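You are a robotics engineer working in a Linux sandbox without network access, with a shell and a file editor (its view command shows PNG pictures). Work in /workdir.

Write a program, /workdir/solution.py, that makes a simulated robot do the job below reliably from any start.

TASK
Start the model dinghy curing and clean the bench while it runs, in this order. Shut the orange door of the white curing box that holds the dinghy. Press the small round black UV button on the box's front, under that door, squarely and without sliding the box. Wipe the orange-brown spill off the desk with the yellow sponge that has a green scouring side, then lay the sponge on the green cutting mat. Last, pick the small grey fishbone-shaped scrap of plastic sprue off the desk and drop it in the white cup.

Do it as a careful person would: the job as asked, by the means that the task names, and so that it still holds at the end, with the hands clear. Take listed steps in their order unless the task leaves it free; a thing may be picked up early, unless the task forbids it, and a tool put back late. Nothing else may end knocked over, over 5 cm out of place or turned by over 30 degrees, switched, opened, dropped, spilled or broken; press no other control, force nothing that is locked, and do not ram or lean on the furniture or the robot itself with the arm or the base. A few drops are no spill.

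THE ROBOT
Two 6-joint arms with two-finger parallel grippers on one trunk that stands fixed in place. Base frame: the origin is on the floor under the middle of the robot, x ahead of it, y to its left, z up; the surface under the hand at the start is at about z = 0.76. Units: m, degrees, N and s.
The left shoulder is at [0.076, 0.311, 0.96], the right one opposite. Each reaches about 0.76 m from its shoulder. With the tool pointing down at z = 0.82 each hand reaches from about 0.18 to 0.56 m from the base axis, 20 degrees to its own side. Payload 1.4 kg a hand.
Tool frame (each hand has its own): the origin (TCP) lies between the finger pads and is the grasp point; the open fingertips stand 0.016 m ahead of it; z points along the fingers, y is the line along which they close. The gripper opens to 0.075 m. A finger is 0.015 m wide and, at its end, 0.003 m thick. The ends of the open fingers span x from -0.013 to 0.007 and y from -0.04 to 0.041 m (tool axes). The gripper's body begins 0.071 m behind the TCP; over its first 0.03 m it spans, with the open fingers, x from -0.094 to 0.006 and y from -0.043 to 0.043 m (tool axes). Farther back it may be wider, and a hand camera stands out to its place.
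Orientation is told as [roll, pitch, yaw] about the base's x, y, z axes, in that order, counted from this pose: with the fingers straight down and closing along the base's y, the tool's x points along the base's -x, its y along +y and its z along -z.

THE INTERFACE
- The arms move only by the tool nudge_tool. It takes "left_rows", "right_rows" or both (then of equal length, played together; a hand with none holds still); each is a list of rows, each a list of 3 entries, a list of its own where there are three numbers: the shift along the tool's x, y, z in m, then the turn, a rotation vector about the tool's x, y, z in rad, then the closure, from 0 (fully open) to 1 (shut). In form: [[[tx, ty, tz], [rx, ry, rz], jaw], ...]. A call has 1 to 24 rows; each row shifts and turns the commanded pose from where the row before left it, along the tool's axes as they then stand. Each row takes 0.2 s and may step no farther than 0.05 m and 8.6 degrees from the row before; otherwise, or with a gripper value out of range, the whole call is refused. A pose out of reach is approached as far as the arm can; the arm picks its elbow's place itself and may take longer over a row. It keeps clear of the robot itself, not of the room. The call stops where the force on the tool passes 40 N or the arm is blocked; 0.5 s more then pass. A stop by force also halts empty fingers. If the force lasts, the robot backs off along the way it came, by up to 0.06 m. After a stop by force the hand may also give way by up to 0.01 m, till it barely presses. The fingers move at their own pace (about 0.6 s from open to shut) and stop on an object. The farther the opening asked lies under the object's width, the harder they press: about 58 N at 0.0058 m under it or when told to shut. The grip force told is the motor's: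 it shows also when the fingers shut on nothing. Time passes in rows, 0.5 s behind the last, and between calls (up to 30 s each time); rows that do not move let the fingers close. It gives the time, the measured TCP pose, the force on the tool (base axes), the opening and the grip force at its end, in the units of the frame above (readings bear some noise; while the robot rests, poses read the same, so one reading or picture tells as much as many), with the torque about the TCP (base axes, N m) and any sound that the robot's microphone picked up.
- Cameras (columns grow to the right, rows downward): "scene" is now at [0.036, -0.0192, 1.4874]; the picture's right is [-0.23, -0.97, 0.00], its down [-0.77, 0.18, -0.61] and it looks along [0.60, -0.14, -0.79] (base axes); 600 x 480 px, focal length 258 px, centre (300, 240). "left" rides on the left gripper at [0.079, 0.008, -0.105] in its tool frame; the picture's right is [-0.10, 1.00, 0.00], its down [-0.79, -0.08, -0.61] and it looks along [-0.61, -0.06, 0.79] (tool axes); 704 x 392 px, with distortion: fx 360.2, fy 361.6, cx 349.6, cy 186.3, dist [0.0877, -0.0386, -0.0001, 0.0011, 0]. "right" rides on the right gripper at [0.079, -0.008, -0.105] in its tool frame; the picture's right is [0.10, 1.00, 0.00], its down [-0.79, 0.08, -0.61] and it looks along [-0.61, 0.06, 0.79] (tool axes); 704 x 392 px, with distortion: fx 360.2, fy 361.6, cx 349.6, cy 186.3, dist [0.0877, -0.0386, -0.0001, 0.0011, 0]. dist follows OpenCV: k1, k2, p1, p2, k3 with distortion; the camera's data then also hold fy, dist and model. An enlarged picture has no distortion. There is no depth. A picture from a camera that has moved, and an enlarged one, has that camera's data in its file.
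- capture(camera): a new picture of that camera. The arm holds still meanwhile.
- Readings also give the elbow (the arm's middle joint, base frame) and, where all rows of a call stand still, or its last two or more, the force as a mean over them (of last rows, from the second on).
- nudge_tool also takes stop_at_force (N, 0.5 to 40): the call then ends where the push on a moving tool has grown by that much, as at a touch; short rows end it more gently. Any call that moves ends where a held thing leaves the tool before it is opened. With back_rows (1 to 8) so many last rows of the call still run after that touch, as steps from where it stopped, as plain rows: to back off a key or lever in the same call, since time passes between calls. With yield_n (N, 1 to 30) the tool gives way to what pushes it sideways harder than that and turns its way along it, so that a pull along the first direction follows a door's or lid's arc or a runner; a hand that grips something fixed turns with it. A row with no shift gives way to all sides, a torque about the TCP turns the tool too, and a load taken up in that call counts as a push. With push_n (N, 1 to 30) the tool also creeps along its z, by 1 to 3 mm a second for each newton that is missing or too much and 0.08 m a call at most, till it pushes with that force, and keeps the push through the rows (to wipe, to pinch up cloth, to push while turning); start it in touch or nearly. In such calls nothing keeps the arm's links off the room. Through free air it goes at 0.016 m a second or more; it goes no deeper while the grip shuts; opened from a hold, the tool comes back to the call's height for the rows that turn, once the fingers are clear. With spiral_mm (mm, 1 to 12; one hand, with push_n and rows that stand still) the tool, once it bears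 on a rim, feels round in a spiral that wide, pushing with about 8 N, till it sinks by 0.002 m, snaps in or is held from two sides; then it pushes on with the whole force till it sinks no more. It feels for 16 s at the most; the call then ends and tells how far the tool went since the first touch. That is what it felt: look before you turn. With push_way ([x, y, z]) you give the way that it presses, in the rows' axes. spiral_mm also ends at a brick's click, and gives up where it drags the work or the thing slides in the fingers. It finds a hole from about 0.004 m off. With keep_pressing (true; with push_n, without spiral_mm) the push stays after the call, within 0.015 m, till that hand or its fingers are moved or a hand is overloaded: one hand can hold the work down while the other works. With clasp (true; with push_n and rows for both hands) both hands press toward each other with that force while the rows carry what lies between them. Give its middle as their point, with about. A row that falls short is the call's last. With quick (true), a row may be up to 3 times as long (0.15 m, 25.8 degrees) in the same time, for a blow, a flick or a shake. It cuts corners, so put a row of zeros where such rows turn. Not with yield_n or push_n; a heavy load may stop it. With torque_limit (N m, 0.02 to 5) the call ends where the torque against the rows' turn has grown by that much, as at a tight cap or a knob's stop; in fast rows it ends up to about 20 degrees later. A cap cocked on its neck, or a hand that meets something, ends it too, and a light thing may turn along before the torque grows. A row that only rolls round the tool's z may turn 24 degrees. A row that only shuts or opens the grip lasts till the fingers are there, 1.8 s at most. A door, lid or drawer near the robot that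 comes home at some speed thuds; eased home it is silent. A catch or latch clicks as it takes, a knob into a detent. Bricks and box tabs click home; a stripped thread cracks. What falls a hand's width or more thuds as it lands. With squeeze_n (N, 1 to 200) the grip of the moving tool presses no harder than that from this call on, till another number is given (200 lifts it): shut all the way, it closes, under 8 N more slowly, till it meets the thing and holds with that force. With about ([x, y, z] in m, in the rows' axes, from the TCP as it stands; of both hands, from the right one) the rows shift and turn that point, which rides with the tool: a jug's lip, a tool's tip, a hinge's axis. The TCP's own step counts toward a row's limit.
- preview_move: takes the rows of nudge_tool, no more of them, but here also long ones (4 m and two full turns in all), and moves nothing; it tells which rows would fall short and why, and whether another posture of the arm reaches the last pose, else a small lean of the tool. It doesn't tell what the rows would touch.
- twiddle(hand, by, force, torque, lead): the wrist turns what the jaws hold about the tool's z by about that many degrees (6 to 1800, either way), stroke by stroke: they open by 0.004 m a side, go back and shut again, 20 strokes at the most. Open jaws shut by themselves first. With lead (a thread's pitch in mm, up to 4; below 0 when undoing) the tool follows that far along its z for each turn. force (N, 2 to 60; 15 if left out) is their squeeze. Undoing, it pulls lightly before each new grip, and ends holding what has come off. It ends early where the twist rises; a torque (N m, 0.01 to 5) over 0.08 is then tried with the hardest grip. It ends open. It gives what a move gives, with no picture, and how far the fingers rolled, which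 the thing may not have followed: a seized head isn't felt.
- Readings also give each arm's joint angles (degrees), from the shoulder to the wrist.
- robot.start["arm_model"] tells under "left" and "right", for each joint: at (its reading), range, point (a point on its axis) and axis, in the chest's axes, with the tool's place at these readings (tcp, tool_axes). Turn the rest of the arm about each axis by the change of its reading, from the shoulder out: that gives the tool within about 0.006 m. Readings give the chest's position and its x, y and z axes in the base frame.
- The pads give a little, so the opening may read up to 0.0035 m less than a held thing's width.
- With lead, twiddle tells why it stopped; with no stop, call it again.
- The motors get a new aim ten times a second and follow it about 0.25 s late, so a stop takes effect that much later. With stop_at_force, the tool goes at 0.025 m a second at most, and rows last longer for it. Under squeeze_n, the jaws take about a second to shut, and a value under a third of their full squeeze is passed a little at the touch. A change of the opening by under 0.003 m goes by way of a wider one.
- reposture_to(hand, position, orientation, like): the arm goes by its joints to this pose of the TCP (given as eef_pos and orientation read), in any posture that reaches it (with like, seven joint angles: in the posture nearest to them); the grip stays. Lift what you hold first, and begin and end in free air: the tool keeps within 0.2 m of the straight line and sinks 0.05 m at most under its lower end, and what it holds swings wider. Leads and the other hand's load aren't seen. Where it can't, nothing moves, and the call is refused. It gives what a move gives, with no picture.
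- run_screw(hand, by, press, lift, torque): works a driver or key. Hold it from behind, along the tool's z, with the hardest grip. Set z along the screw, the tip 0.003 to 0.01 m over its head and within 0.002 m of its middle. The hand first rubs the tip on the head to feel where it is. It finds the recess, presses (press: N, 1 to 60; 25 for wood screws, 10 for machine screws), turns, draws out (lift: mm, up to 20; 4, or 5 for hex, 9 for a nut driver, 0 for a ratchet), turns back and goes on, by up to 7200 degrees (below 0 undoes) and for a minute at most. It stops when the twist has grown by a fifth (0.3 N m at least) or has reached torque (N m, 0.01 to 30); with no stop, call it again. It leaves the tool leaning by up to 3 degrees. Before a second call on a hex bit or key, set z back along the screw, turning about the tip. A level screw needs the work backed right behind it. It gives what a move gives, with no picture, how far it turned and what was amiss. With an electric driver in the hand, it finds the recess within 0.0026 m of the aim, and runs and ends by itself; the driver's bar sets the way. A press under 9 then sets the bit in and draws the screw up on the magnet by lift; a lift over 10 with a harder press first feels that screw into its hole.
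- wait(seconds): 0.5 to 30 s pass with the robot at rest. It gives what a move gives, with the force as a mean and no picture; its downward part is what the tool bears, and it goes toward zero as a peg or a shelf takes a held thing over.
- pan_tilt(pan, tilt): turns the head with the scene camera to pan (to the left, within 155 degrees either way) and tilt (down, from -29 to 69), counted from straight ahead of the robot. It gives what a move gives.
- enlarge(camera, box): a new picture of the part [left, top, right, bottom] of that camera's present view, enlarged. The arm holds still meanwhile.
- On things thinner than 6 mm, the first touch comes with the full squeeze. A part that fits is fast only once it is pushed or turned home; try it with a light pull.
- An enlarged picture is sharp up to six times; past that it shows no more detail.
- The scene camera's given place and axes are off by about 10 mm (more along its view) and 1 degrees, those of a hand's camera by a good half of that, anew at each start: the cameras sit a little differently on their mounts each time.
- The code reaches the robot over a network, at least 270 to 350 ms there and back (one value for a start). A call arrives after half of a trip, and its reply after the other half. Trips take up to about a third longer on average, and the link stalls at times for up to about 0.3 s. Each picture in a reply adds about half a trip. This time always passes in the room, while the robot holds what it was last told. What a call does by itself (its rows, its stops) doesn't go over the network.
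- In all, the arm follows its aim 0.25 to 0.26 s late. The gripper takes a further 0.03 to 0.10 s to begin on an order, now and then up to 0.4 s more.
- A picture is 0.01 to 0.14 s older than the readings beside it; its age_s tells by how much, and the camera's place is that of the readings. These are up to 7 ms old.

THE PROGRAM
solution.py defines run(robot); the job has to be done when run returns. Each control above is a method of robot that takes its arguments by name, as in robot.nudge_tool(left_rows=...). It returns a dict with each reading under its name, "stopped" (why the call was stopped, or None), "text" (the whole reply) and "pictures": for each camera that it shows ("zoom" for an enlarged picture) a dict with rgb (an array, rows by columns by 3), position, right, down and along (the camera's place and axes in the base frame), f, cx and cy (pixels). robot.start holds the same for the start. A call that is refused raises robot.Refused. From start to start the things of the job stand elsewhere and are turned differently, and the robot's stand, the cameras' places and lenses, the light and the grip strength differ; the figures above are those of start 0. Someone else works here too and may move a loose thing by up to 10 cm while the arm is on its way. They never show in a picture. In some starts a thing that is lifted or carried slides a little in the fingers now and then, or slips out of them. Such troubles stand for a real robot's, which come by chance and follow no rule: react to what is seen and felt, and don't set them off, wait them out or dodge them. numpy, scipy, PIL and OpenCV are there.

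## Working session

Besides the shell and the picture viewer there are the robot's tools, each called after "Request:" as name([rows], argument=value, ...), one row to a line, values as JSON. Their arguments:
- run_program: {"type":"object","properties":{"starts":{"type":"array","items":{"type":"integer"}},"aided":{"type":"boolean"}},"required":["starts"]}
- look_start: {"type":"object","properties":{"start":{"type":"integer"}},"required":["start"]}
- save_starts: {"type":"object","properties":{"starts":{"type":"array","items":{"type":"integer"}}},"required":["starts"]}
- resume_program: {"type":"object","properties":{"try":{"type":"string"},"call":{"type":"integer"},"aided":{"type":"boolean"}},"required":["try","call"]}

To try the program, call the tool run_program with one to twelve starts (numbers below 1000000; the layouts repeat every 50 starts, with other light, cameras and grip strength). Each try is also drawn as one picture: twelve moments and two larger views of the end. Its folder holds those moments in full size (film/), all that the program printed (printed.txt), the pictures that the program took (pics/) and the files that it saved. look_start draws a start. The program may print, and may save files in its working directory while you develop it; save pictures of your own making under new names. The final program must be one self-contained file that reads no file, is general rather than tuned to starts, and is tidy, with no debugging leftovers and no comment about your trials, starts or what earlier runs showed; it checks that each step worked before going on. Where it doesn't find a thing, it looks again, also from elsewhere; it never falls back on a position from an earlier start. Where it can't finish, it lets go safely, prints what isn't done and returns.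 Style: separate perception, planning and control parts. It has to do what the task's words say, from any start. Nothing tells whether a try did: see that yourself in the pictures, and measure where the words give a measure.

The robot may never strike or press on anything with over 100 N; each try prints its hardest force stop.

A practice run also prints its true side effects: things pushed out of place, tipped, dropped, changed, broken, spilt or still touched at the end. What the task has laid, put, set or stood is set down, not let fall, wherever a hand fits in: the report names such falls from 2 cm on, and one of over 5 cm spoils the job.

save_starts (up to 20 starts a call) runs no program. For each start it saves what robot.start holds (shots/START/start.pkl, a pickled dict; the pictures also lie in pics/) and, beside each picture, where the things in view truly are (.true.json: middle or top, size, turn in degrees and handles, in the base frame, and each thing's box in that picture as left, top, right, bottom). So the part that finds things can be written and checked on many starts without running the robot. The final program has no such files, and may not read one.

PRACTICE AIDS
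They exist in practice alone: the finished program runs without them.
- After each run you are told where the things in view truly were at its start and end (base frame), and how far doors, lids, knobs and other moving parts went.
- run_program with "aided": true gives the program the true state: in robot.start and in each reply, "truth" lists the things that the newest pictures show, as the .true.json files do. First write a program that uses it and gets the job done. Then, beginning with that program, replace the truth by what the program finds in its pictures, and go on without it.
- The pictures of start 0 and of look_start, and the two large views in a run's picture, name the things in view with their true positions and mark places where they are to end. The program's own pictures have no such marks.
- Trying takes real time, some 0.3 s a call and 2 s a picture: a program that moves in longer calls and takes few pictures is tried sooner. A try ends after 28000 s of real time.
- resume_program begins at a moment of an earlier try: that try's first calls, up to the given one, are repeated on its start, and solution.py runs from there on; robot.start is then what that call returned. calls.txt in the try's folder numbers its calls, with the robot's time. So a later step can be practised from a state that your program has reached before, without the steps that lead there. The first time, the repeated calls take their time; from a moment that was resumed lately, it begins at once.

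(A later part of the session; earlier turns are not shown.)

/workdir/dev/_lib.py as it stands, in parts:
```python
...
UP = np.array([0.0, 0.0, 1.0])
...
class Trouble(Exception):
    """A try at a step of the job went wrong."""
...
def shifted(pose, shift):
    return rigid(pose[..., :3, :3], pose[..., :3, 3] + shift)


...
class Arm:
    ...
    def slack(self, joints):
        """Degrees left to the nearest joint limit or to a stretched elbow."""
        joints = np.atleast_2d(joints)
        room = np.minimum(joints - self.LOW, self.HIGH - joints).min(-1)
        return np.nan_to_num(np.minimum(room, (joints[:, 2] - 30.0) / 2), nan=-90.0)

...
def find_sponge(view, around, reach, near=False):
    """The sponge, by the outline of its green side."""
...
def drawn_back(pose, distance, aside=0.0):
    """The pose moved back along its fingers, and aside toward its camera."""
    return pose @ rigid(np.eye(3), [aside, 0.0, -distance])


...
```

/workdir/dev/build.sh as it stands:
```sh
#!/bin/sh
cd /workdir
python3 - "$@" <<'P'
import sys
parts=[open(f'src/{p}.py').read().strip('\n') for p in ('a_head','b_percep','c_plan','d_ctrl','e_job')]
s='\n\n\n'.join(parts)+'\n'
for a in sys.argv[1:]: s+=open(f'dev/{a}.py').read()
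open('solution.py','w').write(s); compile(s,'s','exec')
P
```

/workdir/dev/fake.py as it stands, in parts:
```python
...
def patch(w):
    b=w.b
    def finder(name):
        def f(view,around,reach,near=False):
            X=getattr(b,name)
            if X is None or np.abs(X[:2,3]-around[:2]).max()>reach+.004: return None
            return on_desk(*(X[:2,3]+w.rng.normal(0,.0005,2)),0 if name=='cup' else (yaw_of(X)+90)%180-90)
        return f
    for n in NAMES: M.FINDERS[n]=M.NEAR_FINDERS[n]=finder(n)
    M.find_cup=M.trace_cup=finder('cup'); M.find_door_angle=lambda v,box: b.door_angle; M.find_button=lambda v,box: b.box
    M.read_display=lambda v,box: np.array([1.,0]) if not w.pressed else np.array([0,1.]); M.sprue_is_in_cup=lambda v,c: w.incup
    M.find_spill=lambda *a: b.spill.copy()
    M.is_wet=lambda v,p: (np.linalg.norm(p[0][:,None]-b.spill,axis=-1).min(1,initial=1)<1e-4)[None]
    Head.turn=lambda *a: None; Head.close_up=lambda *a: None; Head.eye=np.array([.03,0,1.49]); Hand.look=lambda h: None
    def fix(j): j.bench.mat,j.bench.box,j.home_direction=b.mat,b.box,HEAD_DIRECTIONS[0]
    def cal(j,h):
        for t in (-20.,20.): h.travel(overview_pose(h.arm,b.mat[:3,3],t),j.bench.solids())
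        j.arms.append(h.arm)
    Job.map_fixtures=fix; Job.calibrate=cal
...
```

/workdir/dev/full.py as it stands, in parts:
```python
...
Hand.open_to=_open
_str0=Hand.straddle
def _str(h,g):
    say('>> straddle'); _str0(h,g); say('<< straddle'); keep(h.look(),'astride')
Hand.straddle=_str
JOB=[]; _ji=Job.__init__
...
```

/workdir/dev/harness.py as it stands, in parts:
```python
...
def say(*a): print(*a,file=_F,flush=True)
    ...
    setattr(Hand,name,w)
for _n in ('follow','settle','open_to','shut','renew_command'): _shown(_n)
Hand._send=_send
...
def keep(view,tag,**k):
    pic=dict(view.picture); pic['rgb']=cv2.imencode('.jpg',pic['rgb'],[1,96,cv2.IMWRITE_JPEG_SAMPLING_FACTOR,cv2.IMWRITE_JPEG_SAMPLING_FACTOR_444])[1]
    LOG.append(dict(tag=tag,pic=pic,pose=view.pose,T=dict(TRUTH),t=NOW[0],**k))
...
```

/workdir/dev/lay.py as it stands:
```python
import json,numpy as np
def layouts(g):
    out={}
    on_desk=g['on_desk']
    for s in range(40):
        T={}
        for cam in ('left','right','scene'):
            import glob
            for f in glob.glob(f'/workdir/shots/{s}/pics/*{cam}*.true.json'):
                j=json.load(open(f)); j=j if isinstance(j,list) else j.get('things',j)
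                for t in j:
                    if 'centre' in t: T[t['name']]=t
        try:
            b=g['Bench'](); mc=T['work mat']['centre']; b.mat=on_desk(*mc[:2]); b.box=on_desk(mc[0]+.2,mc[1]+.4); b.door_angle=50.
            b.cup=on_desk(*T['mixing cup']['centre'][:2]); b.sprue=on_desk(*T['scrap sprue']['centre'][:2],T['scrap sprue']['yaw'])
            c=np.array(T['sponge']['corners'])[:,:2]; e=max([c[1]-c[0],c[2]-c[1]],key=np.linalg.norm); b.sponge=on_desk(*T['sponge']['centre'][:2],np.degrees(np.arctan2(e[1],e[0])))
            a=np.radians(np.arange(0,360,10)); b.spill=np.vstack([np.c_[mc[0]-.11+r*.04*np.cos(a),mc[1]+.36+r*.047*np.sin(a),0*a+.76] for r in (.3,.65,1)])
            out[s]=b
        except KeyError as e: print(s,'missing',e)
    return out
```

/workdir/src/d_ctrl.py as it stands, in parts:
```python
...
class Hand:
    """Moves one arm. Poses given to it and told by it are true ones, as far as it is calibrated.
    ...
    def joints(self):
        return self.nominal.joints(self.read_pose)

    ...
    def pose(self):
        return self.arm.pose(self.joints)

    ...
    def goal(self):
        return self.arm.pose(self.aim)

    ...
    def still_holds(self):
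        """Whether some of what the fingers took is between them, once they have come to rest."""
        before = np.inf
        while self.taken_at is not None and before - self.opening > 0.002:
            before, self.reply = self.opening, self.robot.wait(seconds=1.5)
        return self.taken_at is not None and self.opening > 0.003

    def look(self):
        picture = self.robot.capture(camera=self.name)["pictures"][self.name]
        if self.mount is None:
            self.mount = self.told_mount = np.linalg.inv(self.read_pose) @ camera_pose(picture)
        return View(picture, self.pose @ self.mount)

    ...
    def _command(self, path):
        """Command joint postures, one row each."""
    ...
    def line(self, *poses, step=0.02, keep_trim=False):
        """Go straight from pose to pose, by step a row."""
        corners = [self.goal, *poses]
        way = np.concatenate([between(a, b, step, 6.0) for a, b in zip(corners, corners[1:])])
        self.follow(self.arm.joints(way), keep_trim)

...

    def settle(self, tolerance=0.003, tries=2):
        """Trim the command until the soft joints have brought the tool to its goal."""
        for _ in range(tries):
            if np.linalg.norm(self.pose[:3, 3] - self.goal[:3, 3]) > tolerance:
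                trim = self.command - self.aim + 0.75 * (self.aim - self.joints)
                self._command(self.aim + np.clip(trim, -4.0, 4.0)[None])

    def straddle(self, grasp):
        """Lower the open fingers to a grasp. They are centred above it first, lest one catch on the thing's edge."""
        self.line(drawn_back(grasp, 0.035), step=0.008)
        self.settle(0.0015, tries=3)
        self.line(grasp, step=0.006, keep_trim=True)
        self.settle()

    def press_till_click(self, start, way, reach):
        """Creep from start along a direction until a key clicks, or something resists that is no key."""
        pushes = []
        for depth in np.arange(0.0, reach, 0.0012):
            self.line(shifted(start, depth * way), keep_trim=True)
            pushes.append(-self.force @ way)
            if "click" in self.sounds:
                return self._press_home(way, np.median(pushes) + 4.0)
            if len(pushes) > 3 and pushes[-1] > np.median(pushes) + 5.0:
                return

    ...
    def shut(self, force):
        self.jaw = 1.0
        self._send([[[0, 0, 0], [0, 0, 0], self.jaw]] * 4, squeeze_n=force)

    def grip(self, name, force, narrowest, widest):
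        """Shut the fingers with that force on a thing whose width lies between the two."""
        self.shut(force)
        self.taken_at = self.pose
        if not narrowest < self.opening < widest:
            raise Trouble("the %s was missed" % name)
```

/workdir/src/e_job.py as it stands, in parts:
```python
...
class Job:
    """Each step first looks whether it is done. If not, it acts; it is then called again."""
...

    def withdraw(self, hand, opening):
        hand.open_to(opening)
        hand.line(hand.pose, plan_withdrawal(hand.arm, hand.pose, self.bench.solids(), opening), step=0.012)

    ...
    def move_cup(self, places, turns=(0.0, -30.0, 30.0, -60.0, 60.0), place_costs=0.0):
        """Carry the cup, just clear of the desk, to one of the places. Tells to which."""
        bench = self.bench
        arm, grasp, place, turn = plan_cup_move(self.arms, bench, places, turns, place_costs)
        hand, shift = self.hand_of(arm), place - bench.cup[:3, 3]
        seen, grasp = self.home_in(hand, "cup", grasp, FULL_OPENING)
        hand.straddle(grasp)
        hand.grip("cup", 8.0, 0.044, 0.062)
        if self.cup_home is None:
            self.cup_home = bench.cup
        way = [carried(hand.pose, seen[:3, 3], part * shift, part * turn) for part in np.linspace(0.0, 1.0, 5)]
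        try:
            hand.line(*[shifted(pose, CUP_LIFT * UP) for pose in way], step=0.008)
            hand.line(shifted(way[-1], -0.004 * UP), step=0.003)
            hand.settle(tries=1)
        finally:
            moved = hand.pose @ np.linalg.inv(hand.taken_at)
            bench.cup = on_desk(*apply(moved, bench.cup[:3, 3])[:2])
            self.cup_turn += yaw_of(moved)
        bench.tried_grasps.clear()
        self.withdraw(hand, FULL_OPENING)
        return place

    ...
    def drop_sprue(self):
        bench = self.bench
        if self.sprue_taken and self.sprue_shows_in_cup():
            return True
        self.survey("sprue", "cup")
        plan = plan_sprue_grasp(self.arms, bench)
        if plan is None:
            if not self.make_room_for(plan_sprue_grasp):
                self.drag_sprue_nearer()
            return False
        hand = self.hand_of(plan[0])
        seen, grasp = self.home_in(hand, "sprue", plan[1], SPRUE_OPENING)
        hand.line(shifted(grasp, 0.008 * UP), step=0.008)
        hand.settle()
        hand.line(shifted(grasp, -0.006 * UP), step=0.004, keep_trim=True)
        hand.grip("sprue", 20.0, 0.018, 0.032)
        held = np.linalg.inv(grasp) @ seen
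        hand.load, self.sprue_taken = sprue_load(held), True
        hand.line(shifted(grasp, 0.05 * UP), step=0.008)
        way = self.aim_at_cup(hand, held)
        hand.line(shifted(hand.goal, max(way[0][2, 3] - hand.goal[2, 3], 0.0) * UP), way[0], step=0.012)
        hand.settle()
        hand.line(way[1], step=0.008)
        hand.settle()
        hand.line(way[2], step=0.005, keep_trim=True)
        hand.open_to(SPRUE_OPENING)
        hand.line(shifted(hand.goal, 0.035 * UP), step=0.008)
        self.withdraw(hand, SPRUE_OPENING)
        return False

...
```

View /workdir/dev/h.png

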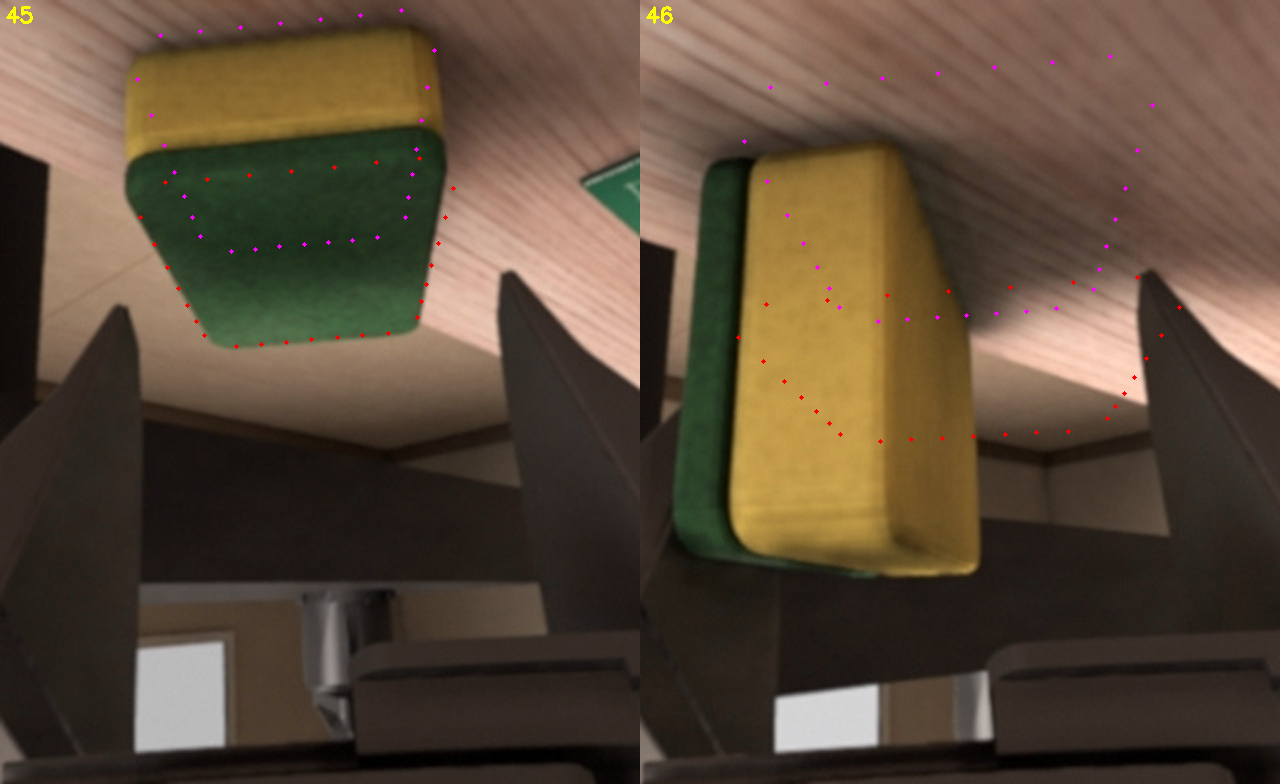

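```bash
cd /workdir && python3 - <<'P'
import re
p='src/d_ctrl.py'; s=open(p).read()
old=s[s.index('    def settle(self'):s.index('    def press_till_click')]
new='''    def _trim_toward(self, aim):
        """Take a short step, with most of the present error added to the trim."""
        trim = self.command - self.aim + 0.75 * (self.aim - self.joints)
        self._command(aim + np.clip(trim, -4.0, 4.0)[None])
        self.aim = aim

    def settle(self, tolerance=0.003, tries=2):
        """Trim the command until the soft joints have brought the tool to its goal."""
        for _ in range(tries):
            if np.linalg.norm(self.pose[:3, 3] - self.goal[:3, 3]) > tolerance:
                self._trim_toward(self.aim)

    def creep_toward(self, grasp, distances):
        """Go to these distances behind a grasp, trimming at each, so that the fingers keep to their line."""
        path = self.arm.joints(np.array([drawn_back(grasp, distance) for distance in distances]))
        if self.arm.slack(path).min() < -3.0:
            raise Trouble("a pose is out of reach")
        for aim in path:
            self._trim_toward(aim)

    def touch_desk(self, grasp):
        """Set the fingertips on the desk, then ease off so that they don't skid when they shut."""
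        self.line(shifted(grasp, 0.008 * UP), step=0.008)
        self.settle()
        self.line(shifted(grasp, -0.006 * UP), step=0.004, keep_trim=True)
        self.line(shifted(grasp, (self.pose[2, 3] - grasp[2, 3] - 0.002) * UP), keep_trim=True)

'''
s=s.replace(old,new).replace('return self.taken_at is not None and self.opening > 0.003','return self.taken_at is not None and self.opening > 0.0015')
open(p,'w').write(s)
p='src/e_job.py'; s=open(p).read()
s=s.replace('''    def withdraw(self, hand, opening):''','''    def straddle(self, hand, name, seen, grasp):
        """Lower the open fingers round a thing. A sponge that tilts under a fingertip is noticed before it topples."""
        hand.creep_toward(grasp, (0.037, 0.034, 0.03, 0.025, 0.02, 0.015))
        if name == "sponge":
            now = find_sponge(hand.look(), seen[:3, 3], 0.015, near=True)
            if now is None or np.linalg.norm((now - seen)[:3, 3]) > 0.006:
                raise Trouble("the sponge does not lie still between the fingers")
        hand.creep_toward(grasp, (0.007, 0.0))

    def withdraw(self, hand, opening):''')
s=s.replace('''        hand.straddle(grasp)
        hand.grip("cup"''','''        self.straddle(hand, "cup", seen, grasp)
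        hand.grip("cup"''').replace('''        hand.straddle(grasp)
        hand.grip("sponge"''','''        self.straddle(hand, "sponge", seen, grasp)
        hand.grip("sponge"''')
s=s.replace('''        hand.line(shifted(grasp, 0.008 * UP), step=0.008)
        hand.settle()
        hand.line(shifted(grasp, -0.006 * UP), step=0.004, keep_trim=True)
        hand.grip("sprue"''','''        hand.touch_desk(grasp)
        hand.grip("sprue"''')
open(p,'w').write(s)
p='dev/harness.py'; s=open(p).read()
s=s.replace("('follow','settle','open_to','shut','renew_command')","('follow','_trim_toward','open_to','shut','renew_command')")
open(p,'w').write(s)
p='dev/full.py'; s=open(p).read()
s=s.replace('''_str0=Hand.straddle
def _str(h,g):
    say('>> straddle'); _str0(h,g); say('<< straddle'); keep(h.look(),'astride')
Hand.straddle=_str''','''_str0=Job.straddle
def _str(j,h,*a):
    say('>> straddle'); _str0(j,h,*a); say('<< straddle'); keep(h.look(),'astride')
Job.straddle=_str''')
open(p,'w').write(s)
P
grep -n "straddle" dev/slip.py dev/forced.py; export OMP_NUM_THREADS=1 OPENBLAS_NUM_THREADS=1; timeout 550 python3 dev/fake.py 'range(12)' 1 0; dev/build.sh harness full
```

```text
0 FAIL box [0.7  0.12] cup [ -67. -157.] [] {} {"'NoneType' object has no attribute 'green'": 8, 'Not done: wipe the spill and lay the sponge on the mat': 1}
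1 FAIL box [0.7  0.22] cup [-251. -189.] ['moved:sprue[-342  119]'] {} {"'NoneType' object has no attribute 'green'": 7, 'Not done: wipe the spill and lay the sponge on the mat': 1}
2 FAIL box [0.65 0.17] cup [-147.  -59.] [] {} {"'NoneType' object has no attribute 'green'": 8, 'Not done: wipe the spill and lay the sponge on the mat': 1}
3 FAIL box [0.65 0.17] cup [-139. -169.] [] {} {"'NoneType' object has no attribute 'green'": 8, 'Not done: wipe the spill and lay the sponge on the mat': 1}
4 FAIL box [0.65 0.17] cup [ -46. -291.] ['moved:sponge[-351 -149]'] {} {'the sponge is not where it was': 1, "'NoneType' object has no attribute 'green'": 7, 'Not done: wipe the spill and lay the sponge on the mat': 1}
5 FAIL box [0.7  0.22] cup [ -52. -219.] ['moved:sponge[-289 -149]'] {} {"'NoneType' object has no attribute 'green'": 8, 'Not done: wipe the spill and lay the sponge on the mat': 1}
6 FAIL box [0.65 0.17] cup [ -48. -129.] ['moved:sprue[-251   82]'] {} {"'NoneType' object has no attribute 'green'": 8, 'Not done: wipe the spill and lay the sponge on the mat': 1}
7 FAIL box [0.6  0.12] cup [ -45. -219.] [] {} {"'NoneType' object has no attribute 'green'": 8, 'Not done: wipe the spill and lay the sponge on the mat': 1}
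8 FAIL box [0.7  0.22] cup [-83. -96.] ['moved:sponge[-332 -136]'] {} {"'NoneType' object has no attribute 'green'": 8, 'Not done: wipe the spill and lay the sponge on the mat': 1}
9 FAIL box [0.65 0.17] cup [-192. -141.] ['moved:sprue[-198   -4]'] {} {"'NoneType' object has no attribute 'green'": 8, 'Not done: wipe the spill and lay the sponge on the mat': 1}
10 FAIL box [0.65 0.12] cup [-202. -121.] ['moved:sponge[-353 -252]'] {} {"'NoneType' object has no attribute 'green'": 8, 'Not done: wipe the spill and lay the sponge on the mat': 1}
11 FAIL box [0.65 0.12] cup [ -95. -202.] ['moved:cup[ -19 -211]'] {} {'the cup has been moved': 1, "'NoneType' object has no attribute 'green'": 8, 'Not done: wipe the spill and lay the sponge on the mat': 1}
0 of 12 time [382. 427.] cpu [6. 7.]
```

```bash
cd /workdir && sed -i "s/M.find_cup=M.trace_cup=finder('cup');/M.find_sponge=finder('sponge'); M.find_cup=M.trace_cup=finder('cup');/" dev/fake.py && export OMP_NUM_THREADS=1 OPENBLAS_NUM_THREADS=1; timeout 550 python3 dev/fake.py 'range(16)' 1 0; dev/build.sh harness full
```

```text
16 of 16 time [259. 309.] cpu [2. 5.]
```

Request:
run_program(starts=[231,215,167,269,281,286,264,270,216,252,274,283])

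```text
start 231: the program ran to its end; ended at 382 s after 193 calls; force stops 0; side effects: none; picture: runs/038_start231/film.png
truly, at the start (base frame, m): curing box door middle [0.566, 0.204, 0.881], turned to 50.0 degrees (shut 0.0, open 110.0); sponge middle [0.291, -0.018, 0.776]; scrap sprue middle [0.305, 0.24, 0.762], turned 117.0 degrees; mixing cup middle [0.462, 0.075, 0.79], turned -91.0 degrees; work mat middle [0.45, -0.23, 0.761], turned -90.0 degrees
truly, at the end (base frame, m): curing box door middle [0.646, 0.166, 0.881], turned to 0.0 degrees (shut 0.0, open 110.0); curing box start button middle [0.648, 0.105, 0.787], slid to -0.0 (shut 0.0, open 0.002); sponge middle [0.414, -0.165, 0.779]; work mat top [0.45, -0.23, 0.763], turned -90.0 degrees; scrap sprue middle [0.473, 0.058, 0.794], turned 99.0 degrees; mixing cup middle [0.472, 0.066, 0.79], turned -89.0 degrees; spare rudder middle [0.4, -0.83, 0.762], turned -90.0 degrees; work mat middle [0.45, -0.23, 0.761], turned -90.0 degrees
truly, parts that move: curing box door turns from 0 (shut) to 110 (open) degrees: 50 at the start, -0 to 50 on the way, 0 at the end; curing box start button slides from 0 (shut) to 2 (open) mm: -0 at the start, -0 to 1.5 on the way, -0 at the end; parts scale tare button slides from 0 (shut) to 2 (open) mm: -0 at the start, -0 to -0 on the way, -0 at the end; charger start button slides from 0 (shut) to 2 (open) mm: -0 at the start, -0 to -0 on the way, -0 at the end
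Trouble: the cup is not where it was
All done.

start 215: the program ran to its end; ended at 320 s after 176 calls; force stops 0; side effects: none; picture: runs/038_start215/film.png
truly, at the start (base frame, m): curing box door middle [0.566, 0.254, 0.881], turned to 50.0 degrees (shut 0.0, open 110.0); sponge middle [0.321, 0.019, 0.776]; work mat top [0.45, -0.18, 0.763], turned -90.0 degrees; scrap sprue middle [0.524, 0.278, 0.762], turned 6.0 degrees; mixing cup middle [0.48, 0.091, 0.79], turned -3.0 degrees; work mat middle [0.45, -0.18, 0.761], turned -90.0 degrees
truly, at the end (base frame, m): curing box door middle [0.646, 0.216, 0.881], turned to 0.0 degrees (shut 0.0, open 110.0); curing box start button middle [0.648, 0.155, 0.787], slid to -0.0 (shut 0.0, open 0.002); sponge middle [0.413, -0.109, 0.779]; work mat top [0.45, -0.18, 0.763], turned -90.0 degrees; scrap sprue middle [0.483, 0.09, 0.788], turned -37.0 degrees; mixing cup middle [0.481, 0.091, 0.79], turned -3.0 degrees; spare rudder middle [0.4, -0.78, 0.762], turned -90.0 degrees
truly, parts that move: curing box door turns from 0 (shut) to 110 (open) degrees: 50 at the start, -0 to 50 on the way, 0 at the end; curing box start button slides from 0 (shut) to 2 (open) mm: -0 at the start, -0 to 1.5 on the way, -0 at the end; parts scale tare button slides from 0 (shut) to 2 (open) mm: -0 at the start, -0 to -0 on the way, -0 at the end; charger start button slides from 0 (shut) to 2 (open) mm: -0 at the start, -0 to -0 on the way, -0 at the end
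All done.

start 167: the program ran to its end; ended at 225 s after 125 calls; force stops 0; side effects: none; picture: runs/038_start167/film.png
truly, at the start (base frame, m): curing box door middle [0.516, 0.254, 0.881], turned to 50.0 degrees (shut 0.0, open 110.0); sponge middle [0.254, 0.049, 0.776]; work mat top [0.4, -0.18, 0.763], turned -90.0 degrees; scrap sprue middle [0.234, 0.274, 0.762], turned -22.0 degrees; mixing cup middle [0.564, -0.035, 0.79], turned -103.0 degrees; work mat middle [0.4, -0.18, 0.761], turned -90.0 degrees
truly, at the end (base frame, m): curing box door middle [0.596, 0.216, 0.881], turned to 0.0 degrees (shut 0.0, open 110.0); sponge middle [0.381, -0.104, 0.779]; work mat top [0.4, -0.18, 0.763], turned -90.0 degrees; scrap sprue middle [0.566, -0.034, 0.788], turned 74.0 degrees; mixing cup middle [0.565, -0.036, 0.79], turned -103.0 degrees; spare rudder middle [0.35, -0.78, 0.762], turned -90.0 degrees
truly, parts that move: curing box door turns from 0 (shut) to 110 (open) degrees: 50 at the start, -0 to 50 on the way, 0 at the end; curing box start button slides from 0 (shut) to 2 (open) mm: -0 at the start, -0 to 1.1 on the way, -0 at the end; parts scale tare button slides from 0 (shut) to 2 (open) mm: -0 at the start, -0 to -0 on the way, -0 at the end; charger start button slides from 0 (shut) to 2 (open) mm: -0 at the start, -0 to -0 on the way, -0 at the end
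All done.

start 269: the program ran to its end; ended at 342 s after 183 calls; force stops 0; side effects: none; picture: runs/038_start269/film.png
truly, at the start (base frame, m): curing box door middle [0.566, 0.204, 0.881], turned to 50.0 degrees (shut 0.0, open 110.0); curing box start button middle [0.648, 0.105, 0.787], slid to -0.0 (shut 0.0, open 0.002); sponge middle [0.415, -0.03, 0.776]; work mat top [0.45, -0.23, 0.763], turned -90.0 degrees; scrap sprue middle [0.506, 0.217, 0.762], turned -153.0 degrees; mixing cup middle [0.462, 0.096, 0.79], turned 18.0 degrees; work mat middle [0.45, -0.23, 0.761], turned -90.0 degrees
truly, at the end (base frame, m): curing box door middle [0.646, 0.166, 0.881], turned to 0.0 degrees (shut 0.0, open 110.0); curing box start button middle [0.648, 0.105, 0.787], slid to -0.0 (shut 0.0, open 0.002); sponge middle [0.409, -0.154, 0.779]; work mat top [0.45, -0.23, 0.763], turned -90.0 degrees; scrap sprue middle [0.458, 0.098, 0.788], turned -90.0 degrees; mixing cup middle [0.46, 0.096, 0.79], turned 19.0 degrees; spare rudder middle [0.4, -0.83, 0.762], turned -90.0 degrees; work mat middle [0.45, -0.23, 0.761], turned -90.0 degrees
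truly, parts that move: curing box door turns from 0 (shut) to 110 (open) degrees: 50 at the start, -0 to 50 on the way, 0 at the end; curing box start button slides from 0 (shut) to 2 (open) mm: -0 at the start, -0 to 1.5 on the way, -0 at the end; parts scale tare button slides from 0 (shut) to 2 (open) mm: -0 at the start, -0 to -0 on the way, -0 at the end; charger start button slides from 0 (shut) to 2 (open) mm: -0 at the start, -0 to -0 on the way, -0 at the end
All done.

start 281: the program ran to its end; ended at 321 s after 179 calls; force stops 0; side effects: none; picture: runs/038_start281/film.png
truly, at the start (base frame, m): curing box door middle [0.566, 0.204, 0.881], turned to 50.0 degrees (shut 0.0, open 110.0); curing box start button middle [0.648, 0.105, 0.787], slid to -0.0 (shut 0.0, open 0.002); sponge middle [0.291, -0.018, 0.776]; work mat top [0.45, -0.23, 0.763], turned -90.0 degrees; scrap sprue middle [0.305, 0.24, 0.762], turned 117.0 degrees; mixing cup middle [0.462, 0.075, 0.79], turned -91.0 degrees; work mat middle [0.45, -0.23, 0.761], turned -90.0 degrees
truly, at the end (base frame, m): curing box door middle [0.646, 0.166, 0.881], turned to 0.0 degrees (shut 0.0, open 110.0); curing box start button middle [0.648, 0.105, 0.787], slid to -0.0 (shut 0.0, open 0.002); sponge middle [0.423, -0.149, 0.779]; work mat top [0.45, -0.23, 0.763], turned -90.0 degrees; scrap sprue middle [0.466, 0.068, 0.794], turned 120.0 degrees; mixing cup middle [0.463, 0.075, 0.79], turned -92.0 degrees; spare rudder middle [0.4, -0.83, 0.762], turned -90.0 degrees; work mat middle [0.45, -0.23, 0.761], turned -90.0 degrees
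truly, parts that move: curing box door turns from 0 (shut) to 110 (open) degrees: 50 at the start, -0 to 50 on the way, 0 at the end; curing box start button slides from 0 (shut) to 2 (open) mm: -0 at the start, -0 to 1.5 on the way, -0 at the end; parts scale tare button slides from 0 (shut) to 2 (open) mm: -0 at the start, -0 to -0 on the way, -0 at the end; charger start button slides from 0 (shut) to 2 (open) mm: -0 at the start, -0 to -0 on the way, -0 at the end
All done.

start 286: the program ran to its end; ended at 318 s after 178 calls; force stops 0; side effects: none; picture: runs/038_start286/film.png
truly, at the start (base frame, m): curing box door middle [0.616, 0.204, 0.881], turned to 50.0 degrees (shut 0.0, open 110.0); curing box start button middle [0.698, 0.105, 0.787], slid to -0.0 (shut 0.0, open 0.002); sponge middle [0.377, 0.009, 0.776]; work mat top [0.5, -0.23, 0.763], turned -90.0 degrees; scrap sprue middle [0.505, 0.243, 0.762], turned -117.0 degrees; mixing cup middle [0.475, 0.019, 0.79], turned 91.0 degrees; work mat middle [0.5, -0.23, 0.761], turned -90.0 degrees
truly, at the end (base frame, m): curing box door middle [0.696, 0.166, 0.881], turned to 0.0 degrees (shut 0.0, open 110.0); curing box start button middle [0.698, 0.105, 0.787], slid to -0.0 (shut 0.0, open 0.002); sponge middle [0.464, -0.152, 0.779]; work mat top [0.5, -0.23, 0.763], turned -90.0 degrees; scrap sprue middle [0.48, 0.013, 0.788], turned 127.0 degrees; mixing cup middle [0.479, 0.015, 0.79], turned 92.0 degrees
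truly, parts that move: curing box door turns from 0 (shut) to 110 (open) degrees: 50 at the start, -0 to 50 on the way, 0 at the end; curing box start button slides from 0 (shut) to 2 (open) mm: -0 at the start, -0 to 1.5 on the way, -0 at the end; parts scale tare button slides from 0 (shut) to 2 (open) mm: -0 at the start, -0 to -0 on the way, -0 at the end; charger start button slides from 0 (shut) to 2 (open) mm: -0 at the start, -0 to -0 on the way, -0 at the end
All done.

start 264: the program ran to its end; ended at 246 s after 132 calls; force stops 0; side effects: none; picture: runs/038_start264/film.png
truly, at the start (base frame, m): curing box door middle [0.566, 0.204, 0.881], turned to 50.0 degrees (shut 0.0, open 110.0); sponge middle [0.482, 0.039, 0.776]; work mat top [0.45, -0.23, 0.763], turned -90.0 degrees; scrap sprue middle [0.418, 0.261, 0.762], turned -44.0 degrees; mixing cup middle [0.604, -0.101, 0.79], turned 108.0 degrees; work mat middle [0.45, -0.23, 0.761], turned -90.0 degrees
truly, at the end (base frame, m): curing box door middle [0.646, 0.166, 0.881], turned to 0.0 degrees (shut 0.0, open 110.0); sponge middle [0.412, -0.153, 0.779]; work mat top [0.45, -0.23, 0.763], turned -90.0 degrees; scrap sprue middle [0.604, -0.099, 0.788], turned 107.0 degrees; mixing cup middle [0.604, -0.102, 0.79], turned 108.0 degrees; work mat middle [0.45, -0.23, 0.761], turned -90.0 degrees; spare rudder middle [0.4, -0.83, 0.762], turned -90.0 degrees
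truly, parts that move: curing box door turns from 0 (shut) to 110 (open) degrees: 50 at the start, -0 to 50 on the way, 0 at the end; curing box start button slides from 0 (shut) to 2 (open) mm: -0 at the start, -0 to 1.5 on the way, -0 at the end; parts scale tare button slides from 0 (shut) to 2 (open) mm: -0 at the start, -0 to -0 on the way, -0 at the end; charger start button slides from 0 (shut) to 2 (open) mm: -0 at the start, -0 to -0 on the way, -0 at the end
All done.

start 270: the program ran to its end; ended at 402 s after 207 calls; force stops 0; side effects: none; picture: runs/038_start270/film.png
truly, at the start (base frame, m): curing box door middle [0.566, 0.204, 0.881], turned to 50.0 degrees (shut 0.0, open 110.0); curing box start button middle [0.648, 0.105, 0.787], slid to -0.0 (shut 0.0, open 0.002); sponge middle [0.374, -0.019, 0.776]; work mat top [0.45, -0.23, 0.763], turned -90.0 degrees; scrap sprue middle [0.32, 0.266, 0.762], turned -177.0 degrees; mixing cup middle [0.58, 0.004, 0.79], turned 0.0 degrees; work mat middle [0.45, -0.23, 0.761], turned -90.0 degrees
truly, at the end (base frame, m): curing box door middle [0.646, 0.166, 0.881], turned to 0.0 degrees (shut 0.0, open 110.0); curing box start button middle [0.648, 0.105, 0.787], slid to -0.0 (shut 0.0, open 0.002); sponge middle [0.446, -0.226, 0.779]; work mat top [0.45, -0.23, 0.763], turned -90.0 degrees; scrap sprue middle [0.772, 0.048, 0.762], turned 28.0 degrees; mixing cup middle [0.686, 0.016, 0.79], turned -8.0 degrees; spare rudder middle [0.4, -0.83, 0.762], turned -90.0 degrees
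truly, parts that move: curing box door turns from 0 (shut) to 110 (open) degrees: 50 at the start, -0 to 50 on the way, 0 at the end; curing box start button slides from 0 (shut) to 2 (open) mm: -0 at the start, -0 to 1.5 on the way, -0 at the end; parts scale tare button slides from 0 (shut) to 2 (open) mm: -0 at the start, -0 to -0 on the way, -0 at the end; charger start button slides from 0 (shut) to 2 (open) mm: -0 at the start, -0 to -0 on the way, -0 at the end
Trouble: the cup is not where it was
Trouble: there is no room to move the cup
Trouble: the left arm was stopped: out of reach
Trouble: not found: sprue
Trouble: there is no room to move the cup
Not done: drop the sprue in the cup; put the cup back

start 216: the program ran to its end; ended at 238 s after 130 calls; force stops 0; side effects: none; picture: runs/038_start216/film.png
truly, at the start (base frame, m): curing box door middle [0.566, 0.154, 0.881], turned to 50.0 degrees (shut 0.0, open 110.0); curing box start button middle [0.648, 0.055, 0.787], slid to -0.0 (shut 0.0, open 0.002); sponge middle [0.429, -0.08, 0.776]; work mat top [0.45, -0.28, 0.763], turned -90.0 degrees; scrap sprue middle [0.451, 0.088, 0.762], turned 99.0 degrees; mixing cup middle [0.603, -0.09, 0.79], turned 7.0 degrees; work mat middle [0.45, -0.28, 0.761], turned -90.0 degrees
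truly, at the end (base frame, m): curing box door middle [0.646, 0.116, 0.881], turned to 0.0 degrees (shut 0.0, open 110.0); curing box start button middle [0.648, 0.055, 0.787], slid to -0.0 (shut 0.0, open 0.002); sponge middle [0.45, -0.277, 0.779]; work mat top [0.45, -0.28, 0.763], turned -90.0 degrees; scrap sprue middle [0.605, -0.088, 0.788], turned -102.0 degrees; mixing cup middle [0.603, -0.09, 0.79], turned 7.0 degrees; work mat middle [0.45, -0.28, 0.761], turned -90.0 degrees
truly, parts that move: curing box door turns from 0 (shut) to 110 (open) degrees: 50 at the start, -0 to 50 on the way, 0 at the end; curing box start button slides from 0 (shut) to 2 (open) mm: -0 at the start, -0 to 1.5 on the way, -0 at the end; parts scale tare button slides from 0 (shut) to 2 (open) mm: -0 at the start, -0 to -0 on the way, -0 at the end; charger start button slides from 0 (shut) to 2 (open) mm: -0 at the start, -0 to -0 on the way, -0 at the end
All done.

start 252: the program ran to its end; ended at 322 s after 180 calls; force stops 0; side effects: none; picture: runs/038_start252/film.png
truly, at the start (base frame, m): curing box door middle [0.566, 0.204, 0.881], turned to 50.0 degrees (shut 0.0, open 110.0); curing box start button middle [0.648, 0.105, 0.787], slid to -0.0 (shut 0.0, open 0.002); sponge middle [0.418, -0.001, 0.776]; work mat top [0.45, -0.23, 0.763], turned -90.0 degrees; scrap sprue middle [0.302, 0.269, 0.762], turned 111.0 degrees; mixing cup middle [0.503, 0.111, 0.79], turned -35.0 degrees; work mat middle [0.45, -0.23, 0.761], turned -90.0 degrees
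truly, at the end (base frame, m): curing box door middle [0.646, 0.166, 0.881], turned to 0.0 degrees (shut 0.0, open 110.0); curing box start button middle [0.648, 0.105, 0.787], slid to -0.0 (shut 0.0, open 0.002); sponge middle [0.406, -0.151, 0.779]; work mat top [0.45, -0.23, 0.763], turned -90.0 degrees; scrap sprue middle [0.513, 0.116, 0.794], turned -67.0 degrees; mixing cup middle [0.514, 0.111, 0.79], turned -36.0 degrees; work mat middle [0.45, -0.23, 0.761], turned -90.0 degrees; spare rudder middle [0.4, -0.83, 0.762], turned -90.0 degrees
truly, parts that move: curing box door turns from 0 (shut) to 110 (open) degrees: 50 at the start, -0 to 50 on the way, 0 at the end; curing box start button slides from 0 (shut) to 2 (open) mm: -0 at the start, -0 to 1.5 on the way, -0 at the end; parts scale tare button slides from 0 (shut) to 2 (open) mm: -0 at the start, -0 to -0 on the way, -0 at the end; charger start button slides from 0 (shut) to 2 (open) mm: -0 at the start, -0 to -0 on the way, -0 at the end
All done.

start 274: the program ran to its end; ended at 227 s after 129 calls; force stops 0; side effects: none; picture: runs/038_start274/film.png
truly, at the start (base frame, m): curing box door middle [0.616, 0.254, 0.881], turned to 50.0 degrees (shut 0.0, open 110.0); sponge middle [0.384, 0.039, 0.776]; scrap sprue middle [0.441, 0.319, 0.762], turned -81.0 degrees; mixing cup middle [0.688, -0.016, 0.79], turned -61.0 degrees; work mat middle [0.5, -0.18, 0.761], turned -90.0 degrees
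truly, at the end (base frame, m): curing box door middle [0.696, 0.216, 0.881], turned to 0.0 degrees (shut 0.0, open 110.0); curing box start button middle [0.698, 0.155, 0.787], slid to -0.0 (shut 0.0, open 0.002); sponge middle [0.47, -0.102, 0.779]; work mat top [0.5, -0.18, 0.763], turned -90.0 degrees; scrap sprue middle [0.691, -0.016, 0.788], turned 13.0 degrees; mixing cup middle [0.688, -0.016, 0.79], turned -61.0 degrees; spare rudder middle [0.45, -0.78, 0.762], turned -90.0 degrees
truly, parts that move: curing box door turns from 0 (shut) to 110 (open) degrees: 50 at the start, -0 to 50 on the way, 0 at the end; curing box start button slides from 0 (shut) to 2 (open) mm: -0 at the start, -0 to 1.5 on the way, -0 at the end; parts scale tare button slides from 0 (shut) to 2 (open) mm: -0 at the start, -0 to -0 on the way, -0 at the end; charger start button slides from 0 (shut) to 2 (open) mm: -0 at the start, -0 to -0 on the way, -0 at the end
All done.

start 283: the program ran to its end; ended at 311 s after 174 calls; force stops 0; side effects: none; picture: runs/038_start283/film.png
truly, at the start (base frame, m): curing box door middle [0.616, 0.254, 0.881], turned to 50.0 degrees (shut 0.0, open 110.0); curing box start button middle [0.698, 0.155, 0.787], slid to -0.0 (shut 0.0, open 0.002); sponge middle [0.405, 0.079, 0.776]; work mat top [0.5, -0.18, 0.763], turned -90.0 degrees; scrap sprue middle [0.416, 0.287, 0.762], turned -159.0 degrees; mixing cup middle [0.582, 0.087, 0.79], turned 91.0 degrees; work mat middle [0.5, -0.18, 0.761], turned -90.0 degrees
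truly, at the end (base frame, m): curing box door middle [0.696, 0.216, 0.881], turned to 0.0 degrees (shut 0.0, open 110.0); curing box start button middle [0.698, 0.155, 0.787], slid to -0.0 (shut 0.0, open 0.002); sponge middle [0.464, -0.106, 0.779]; work mat top [0.5, -0.18, 0.763], turned -90.0 degrees; scrap sprue middle [0.585, 0.083, 0.788], turned 178.0 degrees; mixing cup middle [0.583, 0.083, 0.79], turned 92.0 degrees; spare rudder middle [0.45, -0.78, 0.762], turned -90.0 degrees
truly, parts that move: curing box door turns from 0 (shut) to 110 (open) degrees: 50 at the start, -0 to 50 on the way, 0 at the end; curing box start button slides from 0 (shut) to 2 (open) mm: -0 at the start, -0 to 1.5 on the way, -0 at the end; parts scale tare button slides from 0 (shut) to 2 (open) mm: -0 at the start, -0 to -0 on the way, -0 at the end; charger start button slides from 0 (shut) to 2 (open) mm: -0 at the start, -0 to -0 on the way, -0 at the end
All done.
```

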